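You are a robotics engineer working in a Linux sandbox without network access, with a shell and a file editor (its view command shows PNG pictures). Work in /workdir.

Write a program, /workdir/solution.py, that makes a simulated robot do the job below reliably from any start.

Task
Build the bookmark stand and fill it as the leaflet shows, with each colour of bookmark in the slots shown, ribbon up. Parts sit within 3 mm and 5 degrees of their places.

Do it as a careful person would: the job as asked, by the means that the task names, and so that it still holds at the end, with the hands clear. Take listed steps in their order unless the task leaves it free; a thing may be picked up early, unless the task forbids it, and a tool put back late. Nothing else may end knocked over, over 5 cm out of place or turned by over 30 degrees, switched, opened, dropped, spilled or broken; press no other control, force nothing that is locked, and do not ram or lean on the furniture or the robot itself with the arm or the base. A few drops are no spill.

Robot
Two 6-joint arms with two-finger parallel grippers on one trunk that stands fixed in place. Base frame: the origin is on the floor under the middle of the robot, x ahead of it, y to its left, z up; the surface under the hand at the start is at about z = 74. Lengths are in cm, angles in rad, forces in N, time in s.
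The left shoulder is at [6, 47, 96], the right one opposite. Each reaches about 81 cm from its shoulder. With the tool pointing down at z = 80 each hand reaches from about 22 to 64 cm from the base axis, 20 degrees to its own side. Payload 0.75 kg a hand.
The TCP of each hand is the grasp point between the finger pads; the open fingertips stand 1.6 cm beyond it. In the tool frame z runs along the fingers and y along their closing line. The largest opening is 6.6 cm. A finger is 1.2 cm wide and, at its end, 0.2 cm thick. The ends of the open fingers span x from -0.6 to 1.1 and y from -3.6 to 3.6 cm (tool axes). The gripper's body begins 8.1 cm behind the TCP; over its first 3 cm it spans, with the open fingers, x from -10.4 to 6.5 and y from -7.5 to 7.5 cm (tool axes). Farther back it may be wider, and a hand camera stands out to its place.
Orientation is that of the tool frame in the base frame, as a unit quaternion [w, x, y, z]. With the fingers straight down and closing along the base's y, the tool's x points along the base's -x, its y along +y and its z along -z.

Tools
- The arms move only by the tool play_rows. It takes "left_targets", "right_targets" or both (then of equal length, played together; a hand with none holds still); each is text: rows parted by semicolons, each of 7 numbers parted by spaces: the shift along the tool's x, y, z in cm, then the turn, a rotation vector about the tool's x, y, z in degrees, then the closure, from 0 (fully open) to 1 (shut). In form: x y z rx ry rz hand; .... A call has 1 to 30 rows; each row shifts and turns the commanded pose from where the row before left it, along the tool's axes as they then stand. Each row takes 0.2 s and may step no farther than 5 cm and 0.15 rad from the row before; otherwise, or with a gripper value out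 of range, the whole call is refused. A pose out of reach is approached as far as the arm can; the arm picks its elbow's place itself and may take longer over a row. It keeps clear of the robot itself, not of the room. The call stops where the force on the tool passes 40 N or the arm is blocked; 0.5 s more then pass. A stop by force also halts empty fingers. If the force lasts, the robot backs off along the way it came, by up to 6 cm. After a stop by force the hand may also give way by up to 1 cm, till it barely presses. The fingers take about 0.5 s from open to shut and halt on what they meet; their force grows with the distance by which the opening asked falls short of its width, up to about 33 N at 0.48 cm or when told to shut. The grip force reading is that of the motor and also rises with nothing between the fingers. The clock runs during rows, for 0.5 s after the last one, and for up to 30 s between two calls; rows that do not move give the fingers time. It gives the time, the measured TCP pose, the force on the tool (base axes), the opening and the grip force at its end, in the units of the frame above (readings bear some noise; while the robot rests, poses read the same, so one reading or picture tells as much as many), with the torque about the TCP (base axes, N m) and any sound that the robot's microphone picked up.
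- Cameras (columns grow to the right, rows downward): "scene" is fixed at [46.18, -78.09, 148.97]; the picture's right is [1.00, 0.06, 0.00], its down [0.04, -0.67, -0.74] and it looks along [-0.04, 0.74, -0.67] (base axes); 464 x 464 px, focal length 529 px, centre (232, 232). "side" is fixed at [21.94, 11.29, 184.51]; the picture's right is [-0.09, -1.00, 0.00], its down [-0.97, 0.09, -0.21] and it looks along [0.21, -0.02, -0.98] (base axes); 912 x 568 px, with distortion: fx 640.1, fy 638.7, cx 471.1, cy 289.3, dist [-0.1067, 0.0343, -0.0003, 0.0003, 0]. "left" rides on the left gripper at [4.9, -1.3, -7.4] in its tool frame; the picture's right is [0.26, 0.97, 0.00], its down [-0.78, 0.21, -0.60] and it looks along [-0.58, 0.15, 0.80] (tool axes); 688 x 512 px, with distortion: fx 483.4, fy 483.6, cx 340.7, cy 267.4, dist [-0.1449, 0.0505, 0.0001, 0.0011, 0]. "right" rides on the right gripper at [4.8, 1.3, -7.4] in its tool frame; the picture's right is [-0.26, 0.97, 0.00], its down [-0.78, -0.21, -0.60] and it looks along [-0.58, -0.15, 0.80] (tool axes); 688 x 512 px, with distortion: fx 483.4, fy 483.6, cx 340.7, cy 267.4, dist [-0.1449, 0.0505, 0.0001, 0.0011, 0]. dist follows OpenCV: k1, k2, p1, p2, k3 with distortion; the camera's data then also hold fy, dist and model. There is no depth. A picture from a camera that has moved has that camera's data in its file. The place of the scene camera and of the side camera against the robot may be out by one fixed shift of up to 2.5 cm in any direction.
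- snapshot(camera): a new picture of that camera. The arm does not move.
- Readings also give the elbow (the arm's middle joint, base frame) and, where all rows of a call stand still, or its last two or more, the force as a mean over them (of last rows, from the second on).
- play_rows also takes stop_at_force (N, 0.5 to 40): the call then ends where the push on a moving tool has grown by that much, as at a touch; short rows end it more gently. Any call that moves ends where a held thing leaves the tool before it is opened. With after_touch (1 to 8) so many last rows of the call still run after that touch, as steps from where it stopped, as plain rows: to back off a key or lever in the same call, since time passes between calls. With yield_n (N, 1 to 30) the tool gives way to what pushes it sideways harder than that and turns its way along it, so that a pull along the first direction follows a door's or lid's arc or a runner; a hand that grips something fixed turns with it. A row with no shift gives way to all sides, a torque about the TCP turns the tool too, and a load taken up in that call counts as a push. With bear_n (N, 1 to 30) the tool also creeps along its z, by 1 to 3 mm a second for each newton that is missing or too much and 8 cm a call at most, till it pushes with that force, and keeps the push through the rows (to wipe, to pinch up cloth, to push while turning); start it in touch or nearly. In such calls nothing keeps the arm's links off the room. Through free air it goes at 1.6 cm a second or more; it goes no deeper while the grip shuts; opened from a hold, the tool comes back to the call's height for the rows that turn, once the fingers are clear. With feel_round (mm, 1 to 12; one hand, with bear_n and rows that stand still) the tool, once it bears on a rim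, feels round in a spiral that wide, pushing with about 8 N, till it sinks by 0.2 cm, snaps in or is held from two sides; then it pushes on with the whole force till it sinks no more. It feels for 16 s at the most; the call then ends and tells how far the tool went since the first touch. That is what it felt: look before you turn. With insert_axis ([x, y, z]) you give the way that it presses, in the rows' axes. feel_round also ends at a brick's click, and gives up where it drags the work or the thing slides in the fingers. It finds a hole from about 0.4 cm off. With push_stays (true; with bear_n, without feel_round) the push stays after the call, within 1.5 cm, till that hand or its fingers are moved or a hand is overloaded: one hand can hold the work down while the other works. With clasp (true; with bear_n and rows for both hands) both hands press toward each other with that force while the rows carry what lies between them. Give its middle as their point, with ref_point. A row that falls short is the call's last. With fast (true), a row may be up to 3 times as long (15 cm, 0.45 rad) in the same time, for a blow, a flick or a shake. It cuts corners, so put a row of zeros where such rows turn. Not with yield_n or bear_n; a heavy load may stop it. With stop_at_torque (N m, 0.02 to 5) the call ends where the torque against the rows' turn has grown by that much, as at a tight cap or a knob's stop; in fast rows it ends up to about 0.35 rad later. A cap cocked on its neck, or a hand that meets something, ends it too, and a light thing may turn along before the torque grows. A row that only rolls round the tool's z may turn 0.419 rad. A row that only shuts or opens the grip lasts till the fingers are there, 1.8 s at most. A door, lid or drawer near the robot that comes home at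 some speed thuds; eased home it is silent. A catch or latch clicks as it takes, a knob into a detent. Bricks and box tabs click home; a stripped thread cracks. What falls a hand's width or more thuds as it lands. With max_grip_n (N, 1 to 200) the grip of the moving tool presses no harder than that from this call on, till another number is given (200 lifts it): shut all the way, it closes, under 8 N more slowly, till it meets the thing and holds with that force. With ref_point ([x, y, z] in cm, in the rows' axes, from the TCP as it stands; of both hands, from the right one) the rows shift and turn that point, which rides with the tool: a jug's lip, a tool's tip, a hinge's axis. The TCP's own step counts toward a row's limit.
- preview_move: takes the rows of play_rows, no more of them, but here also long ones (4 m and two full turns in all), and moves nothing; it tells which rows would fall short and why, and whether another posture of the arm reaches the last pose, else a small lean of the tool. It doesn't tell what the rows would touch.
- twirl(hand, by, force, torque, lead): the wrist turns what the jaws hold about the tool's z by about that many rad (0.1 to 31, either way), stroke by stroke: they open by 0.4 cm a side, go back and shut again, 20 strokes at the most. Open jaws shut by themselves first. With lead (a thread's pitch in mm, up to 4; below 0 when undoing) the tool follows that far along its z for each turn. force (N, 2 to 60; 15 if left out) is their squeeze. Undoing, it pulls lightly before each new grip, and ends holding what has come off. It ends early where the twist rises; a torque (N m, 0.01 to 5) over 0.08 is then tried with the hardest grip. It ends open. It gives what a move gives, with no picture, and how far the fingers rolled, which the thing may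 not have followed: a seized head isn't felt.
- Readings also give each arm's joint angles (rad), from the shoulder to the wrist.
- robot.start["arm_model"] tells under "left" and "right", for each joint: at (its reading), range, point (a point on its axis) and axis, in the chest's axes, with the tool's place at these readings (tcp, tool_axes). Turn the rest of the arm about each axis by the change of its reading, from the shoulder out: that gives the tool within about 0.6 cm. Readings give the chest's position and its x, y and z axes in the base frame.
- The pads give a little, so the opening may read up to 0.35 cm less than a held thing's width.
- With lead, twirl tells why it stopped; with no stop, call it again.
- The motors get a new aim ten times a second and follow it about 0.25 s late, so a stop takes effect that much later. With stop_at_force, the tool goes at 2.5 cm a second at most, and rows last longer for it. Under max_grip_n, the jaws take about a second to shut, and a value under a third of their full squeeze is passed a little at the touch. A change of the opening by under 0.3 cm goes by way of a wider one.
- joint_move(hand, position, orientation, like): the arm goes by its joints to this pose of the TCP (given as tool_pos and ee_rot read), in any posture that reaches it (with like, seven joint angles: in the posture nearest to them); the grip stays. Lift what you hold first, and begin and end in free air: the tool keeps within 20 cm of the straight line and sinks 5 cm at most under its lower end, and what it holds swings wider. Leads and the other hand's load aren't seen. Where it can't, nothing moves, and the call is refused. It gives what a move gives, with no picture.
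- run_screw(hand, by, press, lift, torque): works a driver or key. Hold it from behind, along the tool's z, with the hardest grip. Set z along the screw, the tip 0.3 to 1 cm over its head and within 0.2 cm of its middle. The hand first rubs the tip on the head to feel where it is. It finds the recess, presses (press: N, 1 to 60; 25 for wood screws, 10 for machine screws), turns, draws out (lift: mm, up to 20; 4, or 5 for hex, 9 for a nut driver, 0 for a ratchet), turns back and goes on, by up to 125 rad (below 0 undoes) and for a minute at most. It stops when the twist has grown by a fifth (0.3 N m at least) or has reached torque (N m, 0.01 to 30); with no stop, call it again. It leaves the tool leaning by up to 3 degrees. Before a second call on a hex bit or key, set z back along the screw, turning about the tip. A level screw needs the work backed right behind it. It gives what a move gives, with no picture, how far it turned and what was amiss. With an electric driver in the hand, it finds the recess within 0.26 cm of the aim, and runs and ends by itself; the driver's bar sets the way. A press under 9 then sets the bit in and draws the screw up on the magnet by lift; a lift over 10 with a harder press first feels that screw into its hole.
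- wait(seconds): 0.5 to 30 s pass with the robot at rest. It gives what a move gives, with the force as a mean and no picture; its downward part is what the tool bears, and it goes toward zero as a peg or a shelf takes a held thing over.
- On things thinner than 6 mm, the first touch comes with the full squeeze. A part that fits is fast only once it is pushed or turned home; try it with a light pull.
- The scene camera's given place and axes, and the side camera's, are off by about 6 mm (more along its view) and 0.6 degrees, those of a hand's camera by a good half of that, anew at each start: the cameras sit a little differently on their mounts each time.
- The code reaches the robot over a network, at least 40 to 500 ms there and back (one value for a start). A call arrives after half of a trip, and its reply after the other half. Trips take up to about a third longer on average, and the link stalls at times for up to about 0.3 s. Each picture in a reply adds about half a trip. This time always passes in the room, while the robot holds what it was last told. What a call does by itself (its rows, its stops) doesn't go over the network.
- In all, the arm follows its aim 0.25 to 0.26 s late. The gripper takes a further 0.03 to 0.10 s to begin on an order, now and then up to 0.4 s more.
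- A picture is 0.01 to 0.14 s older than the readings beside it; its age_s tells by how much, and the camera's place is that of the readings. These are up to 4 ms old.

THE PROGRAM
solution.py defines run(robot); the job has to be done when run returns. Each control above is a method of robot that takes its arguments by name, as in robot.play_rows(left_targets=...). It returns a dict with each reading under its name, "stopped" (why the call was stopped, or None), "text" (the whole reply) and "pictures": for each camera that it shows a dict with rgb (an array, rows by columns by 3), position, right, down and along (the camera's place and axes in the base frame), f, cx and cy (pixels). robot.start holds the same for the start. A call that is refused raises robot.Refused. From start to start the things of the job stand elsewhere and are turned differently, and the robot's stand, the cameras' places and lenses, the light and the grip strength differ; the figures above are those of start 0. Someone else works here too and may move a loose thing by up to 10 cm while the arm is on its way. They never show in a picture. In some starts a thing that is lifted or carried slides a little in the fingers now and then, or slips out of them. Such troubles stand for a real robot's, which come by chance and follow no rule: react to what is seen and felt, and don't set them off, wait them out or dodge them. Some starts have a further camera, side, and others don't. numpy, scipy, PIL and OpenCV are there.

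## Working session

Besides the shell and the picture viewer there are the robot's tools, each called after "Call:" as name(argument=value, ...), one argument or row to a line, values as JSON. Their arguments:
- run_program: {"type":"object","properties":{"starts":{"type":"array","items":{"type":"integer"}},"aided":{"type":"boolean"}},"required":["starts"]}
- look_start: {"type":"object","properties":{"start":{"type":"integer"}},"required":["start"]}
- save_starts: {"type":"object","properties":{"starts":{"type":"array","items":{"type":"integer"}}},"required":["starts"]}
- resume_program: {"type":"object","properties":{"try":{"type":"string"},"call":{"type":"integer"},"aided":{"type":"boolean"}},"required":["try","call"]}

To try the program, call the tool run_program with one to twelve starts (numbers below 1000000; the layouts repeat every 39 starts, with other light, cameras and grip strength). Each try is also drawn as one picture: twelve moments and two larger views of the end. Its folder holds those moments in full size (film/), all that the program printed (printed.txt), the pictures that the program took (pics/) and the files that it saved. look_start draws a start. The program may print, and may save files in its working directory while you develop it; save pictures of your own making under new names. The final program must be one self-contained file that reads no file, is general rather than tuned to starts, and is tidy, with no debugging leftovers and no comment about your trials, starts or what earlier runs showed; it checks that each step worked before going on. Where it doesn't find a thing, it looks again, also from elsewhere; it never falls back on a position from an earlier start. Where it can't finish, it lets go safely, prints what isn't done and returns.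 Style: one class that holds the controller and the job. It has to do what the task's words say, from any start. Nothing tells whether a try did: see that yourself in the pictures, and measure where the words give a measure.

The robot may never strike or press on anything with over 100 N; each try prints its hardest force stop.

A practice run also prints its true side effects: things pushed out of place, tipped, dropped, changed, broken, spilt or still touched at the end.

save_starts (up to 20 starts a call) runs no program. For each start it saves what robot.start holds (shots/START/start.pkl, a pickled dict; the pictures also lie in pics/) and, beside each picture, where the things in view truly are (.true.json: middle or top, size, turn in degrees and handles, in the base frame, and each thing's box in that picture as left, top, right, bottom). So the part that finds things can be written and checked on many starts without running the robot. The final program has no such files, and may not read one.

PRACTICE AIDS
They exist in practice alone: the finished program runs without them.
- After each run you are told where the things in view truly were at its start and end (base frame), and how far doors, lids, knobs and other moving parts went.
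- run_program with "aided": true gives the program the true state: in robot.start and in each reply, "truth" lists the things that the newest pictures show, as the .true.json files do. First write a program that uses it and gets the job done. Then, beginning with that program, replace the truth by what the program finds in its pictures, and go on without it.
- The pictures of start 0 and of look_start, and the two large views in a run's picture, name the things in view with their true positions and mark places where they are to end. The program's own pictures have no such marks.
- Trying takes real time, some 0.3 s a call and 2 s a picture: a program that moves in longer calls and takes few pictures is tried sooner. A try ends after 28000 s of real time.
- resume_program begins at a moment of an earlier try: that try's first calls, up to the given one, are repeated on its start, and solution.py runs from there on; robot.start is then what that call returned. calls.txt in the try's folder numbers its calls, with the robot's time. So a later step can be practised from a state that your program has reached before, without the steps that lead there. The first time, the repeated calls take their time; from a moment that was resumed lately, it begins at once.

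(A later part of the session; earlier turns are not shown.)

Call:
run_program(
  starts=[7,8,10,12,39,40],
  aided=true,
)

```text
start 7: the program ran to its end; ended at 505 s after 267 calls; force stops 0; side effects: none; picture: runs/035_start7/film.png
truly, at the start (base frame, cm): bookmark stand base middle [48.6, 5.7, 74.7], turned -140.0 degrees; stepped side middle [63.9, 44.7, 80.1], turned -90.0 degrees; stepped side middle [63.9, 30.3, 80.1], turned -90.0 degrees; slotted rail middle [46.3, 36.4, 75.9], turned 77.0 degrees; slotted rail middle [33.4, 42.5, 75.1], turned -69.0 degrees; pink sign middle [55.3, 37.5, 76.8], turned -90.0 degrees; blue back board middle [59.5, 37.5, 77.6], turned -90.0 degrees; green bookmark middle [59.4, -26.3, 82.7], turned -83.0 degrees; pink bookmark middle [51.3, -33.2, 82.7], turned -83.0 degrees; yellow bookmark middle [48.7, -16.0, 82.7], turned -83.0 degrees; blue bookmark middle [58.4, -20.6, 82.7], turned -83.0 degrees; yellow bookmark middle [60.2, -32.1, 82.7], turned -83.0 degrees; blue bookmark middle [50.5, -27.5, 82.7], turned -83.0 degrees; green bookmark middle [49.8, -21.7, 82.7], turned -83.0 degrees; pink bookmark middle [58.0, -14.8, 82.7], turned -83.0 degrees
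truly, at the end (base frame, cm): bookmark stand base middle [29.9, 3.9, 74.7], turned -93.0 degrees; stepped side middle [29.4, -7.2, 77.7], turned -2.0 degrees; stepped side middle [30.5, 15.1, 77.7], turned -2.0 degrees; slotted rail middle [33.3, 3.8, 80.5], turned -93.0 degrees; slotted rail middle [27.8, 4.0, 77.3], turned 88.0 degrees; pink sign middle [24.6, 4.1, 77.6], turned -93.0 degrees; blue back board middle [35.3, 3.7, 81.4], turned -93.0 degrees; green bookmark middle [59.4, -26.3, 82.7], turned -83.0 degrees; pink bookmark middle [51.3, -33.2, 82.7], turned -83.0 degrees; yellow bookmark middle [48.7, -16.0, 82.7], turned -83.0 degrees; blue bookmark middle [58.4, -20.6, 82.7], turned -83.0 degrees; yellow bookmark middle [60.2, -32.1, 82.7], turned -83.0 degrees; blue bookmark middle [50.5, -27.5, 82.7], turned -83.0 degrees; green bookmark middle [49.8, -21.7, 82.7], turned -83.0 degrees; pink bookmark middle [58.0, -14.8, 82.7], turned -83.0 degrees; wood parts board middle [54.6, 37.5, 75.9], turned -90.0 degrees
Trouble: the rail 1 slipped out of the fingers.
Trouble: the rail 2 slipped out of the fingers.
Not in place: green bookmark of the front row, pink bookmark of the front row, yellow bookmark of the front row, blue bookmark of the front row, yellow bookmark of the back row, blue bookmark of the back row, green bookmark of the back row, pink bookmark of the back row.

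start 8: the program ran to its end; ended at 402 s after 219 calls; force stops 0; side effects: none; picture: runs/035_start8/film.png
truly, at the start (base frame, cm): bookmark stand base middle [38.6, 11.4, 74.7], turned 105.0 degrees; stepped side middle [58.8, 50.2, 80.1], turned -90.0 degrees; stepped side middle [58.9, 35.8, 80.1], turned -90.0 degrees; slotted rail middle [36.7, 46.7, 75.7], turned 70.0 degrees; slotted rail middle [45.7, 42.9, 75.9], turned -90.0 degrees; pink sign middle [50.3, 43.0, 76.8], turned -90.0 degrees; blue back board middle [54.5, 43.0, 77.6], turned -90.0 degrees; green bookmark middle [53.2, -20.6, 82.7], turned -86.0 degrees; pink bookmark middle [44.6, -27.0, 82.7], turned -86.0 degrees; yellow bookmark middle [43.2, -9.7, 82.7], turned -86.0 degrees; blue bookmark middle [52.5, -14.8, 82.7], turned -86.0 degrees; yellow bookmark middle [53.6, -26.4, 82.7], turned -86.0 degrees; blue bookmark middle [44.2, -21.2, 82.7], turned -86.0 degrees; green bookmark middle [43.9, -15.4, 82.7], turned -86.0 degrees; pink bookmark middle [52.5, -9.0, 82.7], turned -86.0 degrees; wood parts board middle [49.5, 42.9, 75.9], turned -90.0 degrees
truly, at the end (base frame, cm): bookmark stand base middle [29.6, 4.3, 74.7], turned 90.0 degrees; stepped side middle [29.6, -7.0, 77.7], turned 0.0 degrees; stepped side middle [29.4, 15.4, 77.7], turned 1.0 degrees; slotted rail middle [26.3, 6.9, 77.9], turned -96.0 degrees; slotted rail middle [32.9, 4.3, 80.5], turned -89.0 degrees; pink sign middle [50.3, 43.0, 76.8], turned -90.0 degrees; blue back board middle [34.9, 4.3, 81.4], turned -89.0 degrees; green bookmark middle [53.2, -20.6, 82.7], turned -86.0 degrees; pink bookmark middle [44.6, -27.0, 82.7], turned -86.0 degrees; yellow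 bookmark middle [43.2, -9.7, 82.7], turned -86.0 degrees; blue bookmark middle [52.5, -14.8, 82.7], turned -86.0 degrees; yellow bookmark middle [53.6, -26.4, 82.7], turned -86.0 degrees; blue bookmark middle [44.2, -21.2, 82.7], turned -86.0 degrees; green bookmark middle [43.9, -15.4, 82.7], turned -86.0 degrees; pink bookmark middle [52.5, -9.0, 82.7], turned -86.0 degrees; wood parts board middle [49.5, 42.9, 75.9], turned -90.0 degrees
Trouble: the rail 1 slipped out of the fingers.
Trouble: the rail 2 slipped out of the fingers.
Trouble: the left arm has no way to take rail 2 to its place.
Trouble: the left arm has no way to take rail 2 to its place.
Trouble: the left arm has no way to take rail 2 to its place.
Trouble: the left arm has no way to take rail 2 to its place.
Trouble: the left arm has no way to take rail 2 to its place.
Not in place: front rail, sign, green bookmark of the front row, pink bookmark of the front row, yellow bookmark of the front row, blue bookmark of the front row, yellow bookmark of the back row, blue bookmark of the back row, green bookmark of the back row, pink bookmark of the back row.

start 10: the program ran to its end; ended at 510 s after 243 calls; force stops 0; side effects: none; picture: runs/035_start10/film.png
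truly, at the start (base frame, cm): bookmark stand base middle [51.9, -6.2, 74.7], turned -179.0 degrees; stepped side middle [63.3, 35.9, 80.1], turned -89.0 degrees; stepped side middle [63.6, 21.5, 80.1], turned -89.0 degrees; slotted rail middle [50.1, 17.8, 75.9], turned -89.0 degrees; slotted rail middle [34.8, 19.4, 75.1], turned 77.0 degrees; pink sign middle [54.9, 28.5, 76.8], turned -89.0 degrees; blue back board middle [59.1, 28.6, 77.6], turned -89.0 degrees; green bookmark middle [58.6, -34.6, 82.7], turned -87.0 degrees; pink bookmark middle [50.0, -40.9, 82.7], turned -87.0 degrees; yellow bookmark middle [48.7, -23.6, 82.7], turned -87.0 degrees; blue bookmark middle [58.0, -28.9, 82.7], turned -87.0 degrees; yellow bookmark middle [59.0, -40.4, 82.7], turned -87.0 degrees; blue bookmark middle [49.6, -35.1, 82.7], turned -87.0 degrees; green bookmark middle [49.3, -29.3, 82.7], turned -87.0 degrees; pink bookmark middle [58.0, -23.1, 82.7], turned -87.0 degrees; wood parts board middle [54.1, 28.5, 75.9], turned -89.0 degrees
truly, at the end (base frame, cm): bookmark stand base middle [30.0, 3.6, 74.7], turned -92.0 degrees; stepped side middle [29.5, -7.6, 77.7], turned -2.0 degrees; stepped side middle [30.4, 14.8, 77.7], turned -2.0 degrees; slotted rail middle [27.9, 4.5, 78.6], turned 87.0 degrees; slotted rail middle [33.4, 3.5, 80.5], turned 88.0 degrees; pink sign middle [54.7, 28.7, 76.8], turned -89.0 degrees; blue back board middle [35.4, 3.4, 81.4], turned -92.0 degrees; green bookmark middle [58.6, -34.6, 82.7], turned -87.0 degrees; pink bookmark middle [50.0, -40.9, 82.7], turned -87.0 degrees; yellow bookmark middle [48.7, -23.6, 82.7], turned -87.0 degrees; blue bookmark middle [58.0, -28.9, 82.7], turned -87.0 degrees; yellow bookmark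 middle [59.0, -40.4, 82.7], turned -87.0 degrees; blue bookmark middle [49.6, -35.1, 82.7], turned -87.0 degrees; green bookmark middle [49.3, -29.3, 82.7], turned -87.0 degrees; pink bookmark middle [58.0, -23.1, 82.7], turned -87.0 degrees; bookmark holder middle [53.8, -32.0, 75.6], turned -87.0 degrees
Trouble: the rail 1 slipped out of the fingers.
Trouble: the rail 2 slipped out of the fingers.
Trouble: the left arm has no way to take rail 2 to its place.
Trouble: the left arm has no way to take rail 2 to its place.
Trouble: the left arm has no way to take rail 2 to its place.
Trouble: the left arm has no way to take rail 2 to its place.
Trouble: the left arm has no way to take rail 2 to its place.
Not in place: front rail, sign, green bookmark of the front row, pink bookmark of the front row, yellow bookmark of the front row, blue bookmark of the front row, yellow bookmark of the back row, blue bookmark of the back row, green bookmark of the back row, pink bookmark of the back row.

start 12: the program ran to its end; ended at 784 s after 360 calls; force stops 0; side effects: none; picture: runs/035_start12/film.png
truly, at the start (base frame, cm): bookmark stand base middle [44.7, 1.5, 74.7], turned 94.0 degrees; stepped side middle [58.9, 39.7, 80.1], turned -90.0 degrees; stepped side middle [58.9, 25.3, 80.1], turned -90.0 degrees; slotted rail middle [36.5, 34.6, 75.8], turned 52.0 degrees; slotted rail middle [30.3, 7.2, 75.1], turned -87.0 degrees; pink sign middle [50.3, 32.5, 76.8], turned -90.0 degrees; blue back board middle [54.5, 32.5, 77.6], turned -90.0 degrees; green bookmark middle [53.2, -29.9, 82.7], turned -90.0 degrees; pink bookmark middle [44.2, -35.7, 82.7], turned -90.0 degrees; yellow bookmark middle [43.8, -18.3, 82.7], turned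 -90.0 degrees; blue bookmark middle [52.8, -24.1, 82.7], turned -90.0 degrees; yellow bookmark middle [53.2, -35.7, 82.7], turned -90.0 degrees; blue bookmark middle [44.2, -29.9, 82.7], turned -90.0 degrees; green bookmark middle [44.2, -24.1, 82.7], turned -90.0 degrees; pink bookmark middle [53.2, -18.3, 82.7], turned -90.0 degrees; wood parts board middle [49.5, 32.5, 75.9], turned -90.0 degrees
truly, at the end (base frame, cm): bookmark stand base middle [29.5, 3.8, 74.7], turned 92.0 degrees; stepped side middle [29.9, -7.4, 77.7], turned 2.0 degrees; stepped side middle [29.2, 14.9, 77.7], turned 2.0 degrees; slotted rail middle [33.0, 3.9, 80.5], turned 92.0 degrees; slotted rail middle [27.4, 3.7, 77.3], turned -88.0 degrees; pink sign middle [24.2, 3.5, 77.6], turned -88.0 degrees; blue back board middle [34.9, 3.9, 81.4], turned -88.0 degrees; green bookmark middle [53.2, -29.9, 82.7], turned -90.0 degrees; pink bookmark middle [44.2, -35.7, 82.7], turned -90.0 degrees; yellow bookmark middle [43.8, -18.3, 82.7], turned -90.0 degrees; blue bookmark middle [52.8, -24.1, 82.7], turned -90.0 degrees; yellow bookmark middle [53.2, -35.7, 82.7], turned -90.0 degrees; blue bookmark middle [44.2, -29.9, 82.7], turned -90.0 degrees; green bookmark middle [44.2, -24.1, 82.7], turned -90.0 degrees; pink bookmark middle [53.2, -18.3, 82.7], turned -90.0 degrees; bookmark holder middle [48.5, -27.0, 75.6], turned -90.0 degrees
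Trouble: the rail 1 slipped out of the fingers.
Trouble: the rail 2 slipped out of the fingers.
Trouble: a rail does not come upright.
Not in place: green bookmark of the front row, pink bookmark of the front row, yellow bookmark of the front row, blue bookmark of the front row, yellow bookmark of the back row, blue bookmark of the back row, green bookmark of the back row, pink bookmark of the back row.

start 39: the program ran to its end; ended at 618 s after 340 calls; force stops 0; side effects: none; picture: runs/035_start39/film.png
truly, at the start (base frame, cm): bookmark stand base middle [49.9, -6.3, 74.7], turned -161.0 degrees; stepped side middle [63.9, 34.7, 80.1], turned -90.0 degrees; stepped side middle [63.9, 20.3, 80.1], turned -90.0 degrees; slotted rail middle [38.8, 29.9, 75.6], turned 130.0 degrees; slotted rail middle [50.7, 27.5, 75.9], turned -90.0 degrees; pink sign middle [55.3, 27.5, 76.8], turned -90.0 degrees; blue back board middle [59.5, 27.5, 77.6], turned -90.0 degrees; green bookmark middle [58.1, -37.0, 82.7], turned -91.0 degrees; pink bookmark middle [49.0, -42.7, 82.7], turned -91.0 degrees; yellow bookmark middle [48.9, -25.3, 82.7], turned -91.0 degrees; blue bookmark middle [57.8, -31.2, 82.7], turned -91.0 degrees; yellow bookmark middle [58.0, -42.8, 82.7], turned -91.0 degrees; blue bookmark middle [49.1, -36.9, 82.7], turned -91.0 degrees; green bookmark middle [49.1, -31.1, 82.7], turned -91.0 degrees; pink bookmark middle [58.2, -25.4, 82.7], turned -91.0 degrees; wood parts board middle [54.5, 27.5, 75.9], turned -90.0 degrees
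truly, at the end (base frame, cm): bookmark stand base middle [30.3, 3.8, 74.7], turned -94.0 degrees; stepped side middle [29.6, -7.4, 77.7], turned -3.0 degrees; stepped side middle [30.9, 15.0, 77.7], turned -4.0 degrees; slotted rail middle [28.1, 3.9, 77.3], turned -93.0 degrees; slotted rail middle [33.6, 3.6, 80.5], turned 87.0 degrees; pink sign middle [24.9, 4.1, 77.6], turned -93.0 degrees; blue back board middle [35.6, 3.4, 81.4], turned -93.0 degrees; green bookmark middle [58.1, -37.0, 82.7], turned -91.0 degrees; pink bookmark middle [49.0, -42.7, 82.7], turned -91.0 degrees; yellow bookmark middle [48.9, -25.3, 82.7], turned -91.0 degrees; blue bookmark middle [57.8, -31.2, 82.7], turned -91.0 degrees; yellow bookmark middle [58.0, -42.8, 82.7], turned -91.0 degrees; blue bookmark middle [49.1, -36.9, 82.7], turned -91.0 degrees; green bookmark middle [49.1, -31.1, 82.7], turned -91.0 degrees; pink bookmark middle [58.2, -25.4, 82.7], turned -91.0 degrees; bookmark holder middle [53.4, -34.1, 75.6], turned -91.0 degrees
Trouble: the rail 1 slipped out of the fingers.
Trouble: the rail 1 slipped out of the fingers.
Trouble: the rail 1 slipped out of the fingers.
Trouble: the rail 2 slipped out of the fingers.
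Trouble: the rail 2 slipped out of the fingers.
Not in place: green bookmark of the front row, pink bookmark of the front row, yellow bookmark of the front row, blue bookmark of the front row, yellow bookmark of the back row, blue bookmark of the back row, green bookmark of the back row, pink bookmark of the back row.

start 40: the program ran to its end; ended at 443 s after 273 calls; force stops 0; side effects: none; picture: runs/035_start40/film.png
truly, at the start (base frame, cm): bookmark stand base middle [40.7, -7.3, 74.7], turned 9.0 degrees; stepped side middle [63.9, 34.7, 80.1], turned -90.0 degrees; stepped side middle [63.9, 20.3, 80.1], turned -90.0 degrees; slotted rail middle [35.3, 33.0, 75.1], turned -67.0 degrees; slotted rail middle [50.7, 27.5, 75.9], turned -90.0 degrees; pink sign middle [55.3, 27.5, 76.8], turned -90.0 degrees; blue back board middle [59.5, 27.5, 77.6], turned -90.0 degrees; green bookmark middle [57.7, -37.4, 82.7], turned -93.0 degrees; pink bookmark middle [48.4, -42.7, 82.7], turned -93.0 degrees; yellow bookmark middle [48.9, -25.3, 82.7], turned -93.0 degrees; blue bookmark middle [57.7, -31.6, 82.7], turned -93.0 degrees; yellow bookmark middle [57.4, -43.2, 82.7], turned -93.0 degrees; blue bookmark middle [48.7, -36.9, 82.7], turned -93.0 degrees; green bookmark middle [49.0, -31.1, 82.7], turned -93.0 degrees; pink bookmark middle [58.2, -25.8, 82.7], turned -93.0 degrees
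truly, at the end (base frame, cm): bookmark stand base middle [30.0, 3.6, 74.7], turned 88.0 degrees; stepped side middle [29.6, -7.6, 77.7], turned -2.0 degrees; stepped side middle [30.5, 14.8, 77.7], turned -2.0 degrees; slotted rail middle [27.9, 3.6, 77.3], turned -92.0 degrees; slotted rail middle [33.4, 3.5, 80.5], turned -92.0 degrees; pink sign middle [24.7, 3.7, 77.6], turned -92.0 degrees; blue back board middle [35.4, 3.4, 81.4], turned -92.0 degrees; green bookmark middle [57.7, -37.4, 82.7], turned -93.0 degrees; pink bookmark middle [48.4, -42.7, 82.7], turned -93.0 degrees; yellow bookmark middle [48.9, -25.3, 82.7], turned -93.0 degrees; blue bookmark middle [57.7, -31.6, 82.7], turned -93.0 degrees; yellow bookmark middle [57.4, -43.2, 82.7], turned -93.0 degrees; blue bookmark middle [48.7, -36.9, 82.7], turned -93.0 degrees; green bookmark middle [49.0, -31.1, 82.7], turned -93.0 degrees; pink bookmark middle [58.2, -25.8, 82.7], turned -93.0 degrees; bookmark holder middle [53.2, -34.2, 75.6], turned -93.0 degrees
Trouble: the rail 1 slipped out of the fingers.
Trouble: the rail 2 slipped out of the fingers.
Not in place: green bookmark of the front row, pink bookmark of the front row, yellow bookmark of the front row, blue bookmark of the front row, yellow bookmark of the back row, blue bookmark of the back row, green bookmark of the back row, pink bookmark of the back row.
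```

```bash
cd /workdir/dev; for s in 7 8 10 12 39 40; do echo == $s; ./lg 035_$s "roll \|TROUBLE\|stopped\|DROP\|PLACED.*rail\|Error" | grep -v "slipped out" | cut -c1-80; done
```

```text
== 7
133 DROP rail 1 [37.8 11.99 96.96 12.85 -5.66 -49.85] .0 ight_elbow: [-1.9, -49.
137 roll rail 1 -90 [40.63 15.69 73.72 3.88 -3.96 -68.09]
187 PLACED back rail [-.05 .05 -.02 .45 .1 -.05]
202 DROP rail 2 [32.98 10.59 88.61 -3.56 10.11 -88.33] .0 ight_elbow: [-1.9, -49
233 PLACED front rail [.01 .01 .01 .55 -.16 -.07]
== 8
138 DROP rail 1 [33.76 7.98 93.79 1.07 -3.97 105.18] .0 91]
142 roll rail 1 90 [26.66 9.14 77.05 6.69 4.94 -81.93]
187 PLACED back rail [0. .14 -.1 .37 .24 .39]
203 DROP rail 2 [32.85 7.54 92.01 -16.09 5.47 -67.27] .0 
207 TROUBLE the left arm has no way to take rail 2 to its place
209 TROUBLE the left arm has no way to take rail 2 to its place
211 TROUBLE the left arm has no way to take rail 2 to its place
213 TROUBLE the left arm has no way to take rail 2 to its place
215 TROUBLE the left arm has no way to take rail 2 to its place
== 10
164 DROP rail 1 [36.91 30.24 94.08 -15.74 -10.91 19.08] .0]
168 roll rail 1 90 [38.78 26.77 75.83 -1.58 -9.3 10.6]
212 PLACED back rail [.01 .04 -0. .81 -0. 0.]
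227 DROP rail 2 [29.66 4.09 85.25 1.6 -5.51 -91.72] .0]
231 roll rail 2 90 [27.23 4.31 77.28 -19.71 19.58 -92.08]
231 TROUBLE the left arm has no way to take rail 2 to its place
233 roll rail 2 90 [27.23 4.31 77.28 -19.71 19.58 -92.08]
233 TROUBLE the left arm has no way to take rail 2 to its place
235 roll rail 2 90 [27.23 4.31 77.28 -19.71 19.58 -92.08]
235 TROUBLE the left arm has no way to take rail 2 to its place
237 roll rail 2 90 [27.23 4.31 77.28 -19.71 19.58 -92.08]
237 TROUBLE the left arm has no way to take rail 2 to its place
239 roll rail 2 90 [27.23 4.31 77.28 -19.71 19.58 -92.08]
239 TROUBLE the left arm has no way to take rail 2 to its place
== 12
143 DROP rail 1 [39.46 29.15 87.31 12.44 -3.53 25.1] .0 42]
179 PLACED back rail [-.04 .02 -.04 1.21 -.02 -.1]
195 DROP rail 2 [31.95 7.16 90.94 6.74 1.25 -71.91] .0 6]
199 roll rail 2 -90 [27.49 6.66 76.32 2.87 -3.53 90.72]
218 roll rail 2 90 [41.84 32.52 74.94 .71 -.19 90.31]
237 roll rail 2 90 [42.15 32.47 74.88 .41 .3 90.2]
257 roll rail 2 -90 [42.12 32.5 74.97 .18 .8 -89.7]
276 TROUBLE a rail does not come upright
278 roll rail 2 90 [42.05 32.67 74.89 .35 -.02 90.59]
325 PLACED front rail [-.02 0. .03 .83 -.06 .1]
== 39
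126 DROP rail 1 [50.97 27.38 78.29 .16 -.02 -90.13] .0]
145 DROP rail 1 [51.63 21.67 89.41 -9.52 12.85 -89.35] .0 7]
159 TEXT ['stopped in row 7 (left hand): the held thing left the tool; the comma
159 DROP rail 1 [50.91 21.52 78.69 -.34 .44 -87.4] .0 est position: [-.01, .0, 9
stopped in row 7 (left hand): the held thing left the tool; the commanded pose i
221 PLACED back rail [-.02 .03 .04 1.03 -.02 .09]
237 DROP rail 2 [39.6 20.83 88.78 15.2 -19.06 -63.56] .0 
243 roll rail 2 90 [38.75 20.4 73.95 3.06 -.67 -82.12]
271 TEXT ['stopped in row 3 (left hand): the held thing left the tool; the comma
271 DROP rail 2 [44.74 27.38 78.31 1.35 .94 90.04] .0 est position: [-.01, .0, 9
stopped in row 3 (left hand): the held thing left the tool; the commanded pose i
303 PLACED front rail [-.05 -.01 .03 -.5 .06 -.14]
== 40
132 DROP rail 1 [47.26 21.26 91.4 13.33 14.65 56.47] .0 
163 PLACED back rail [-.03 .04 0. .69 -.06 .09]
176 DROP rail 2 [36.74 27.93 85.77 .73 -4.89 -70.83] .0]
223 PLACED front rail [.01 .04 .02 .73 -.1 -.12]
```

```bash
cd /workdir/dev; wc -l *.py | tail -40
```

```text
    56 exp1.py
    11 exp10.py
    13 exp11.py
    12 exp12.py
    40 exp2.py
    16 exp3.py
    37 exp4.py
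    19 exp5.py
    12 exp6.py
    15 exp7.py
     4 exp8.py
     4 exp9.py
   151 find.py
    15 foot.py
   142 geo.py
    65 hook.py
   557 job.py
  1616 keep_015.py
  1746 keep_final_027.py
  1754 keep_final_029.py
  1772 keep_final_030.py
  1789 keep_final_031.py
    24 kin.py
    31 mc.py
    26 mc2.py
    21 mc3.py
   122 parts.py
   134 plan.py
    16 prof.py
    37 rep.py
    22 rs.py
    22 rs2.py
    26 show.py
  1885 sol.py
    81 t0.py
    11 truth.py
    10 tt.py
    34 v0.py
   284 vis.py
 14374 total
```

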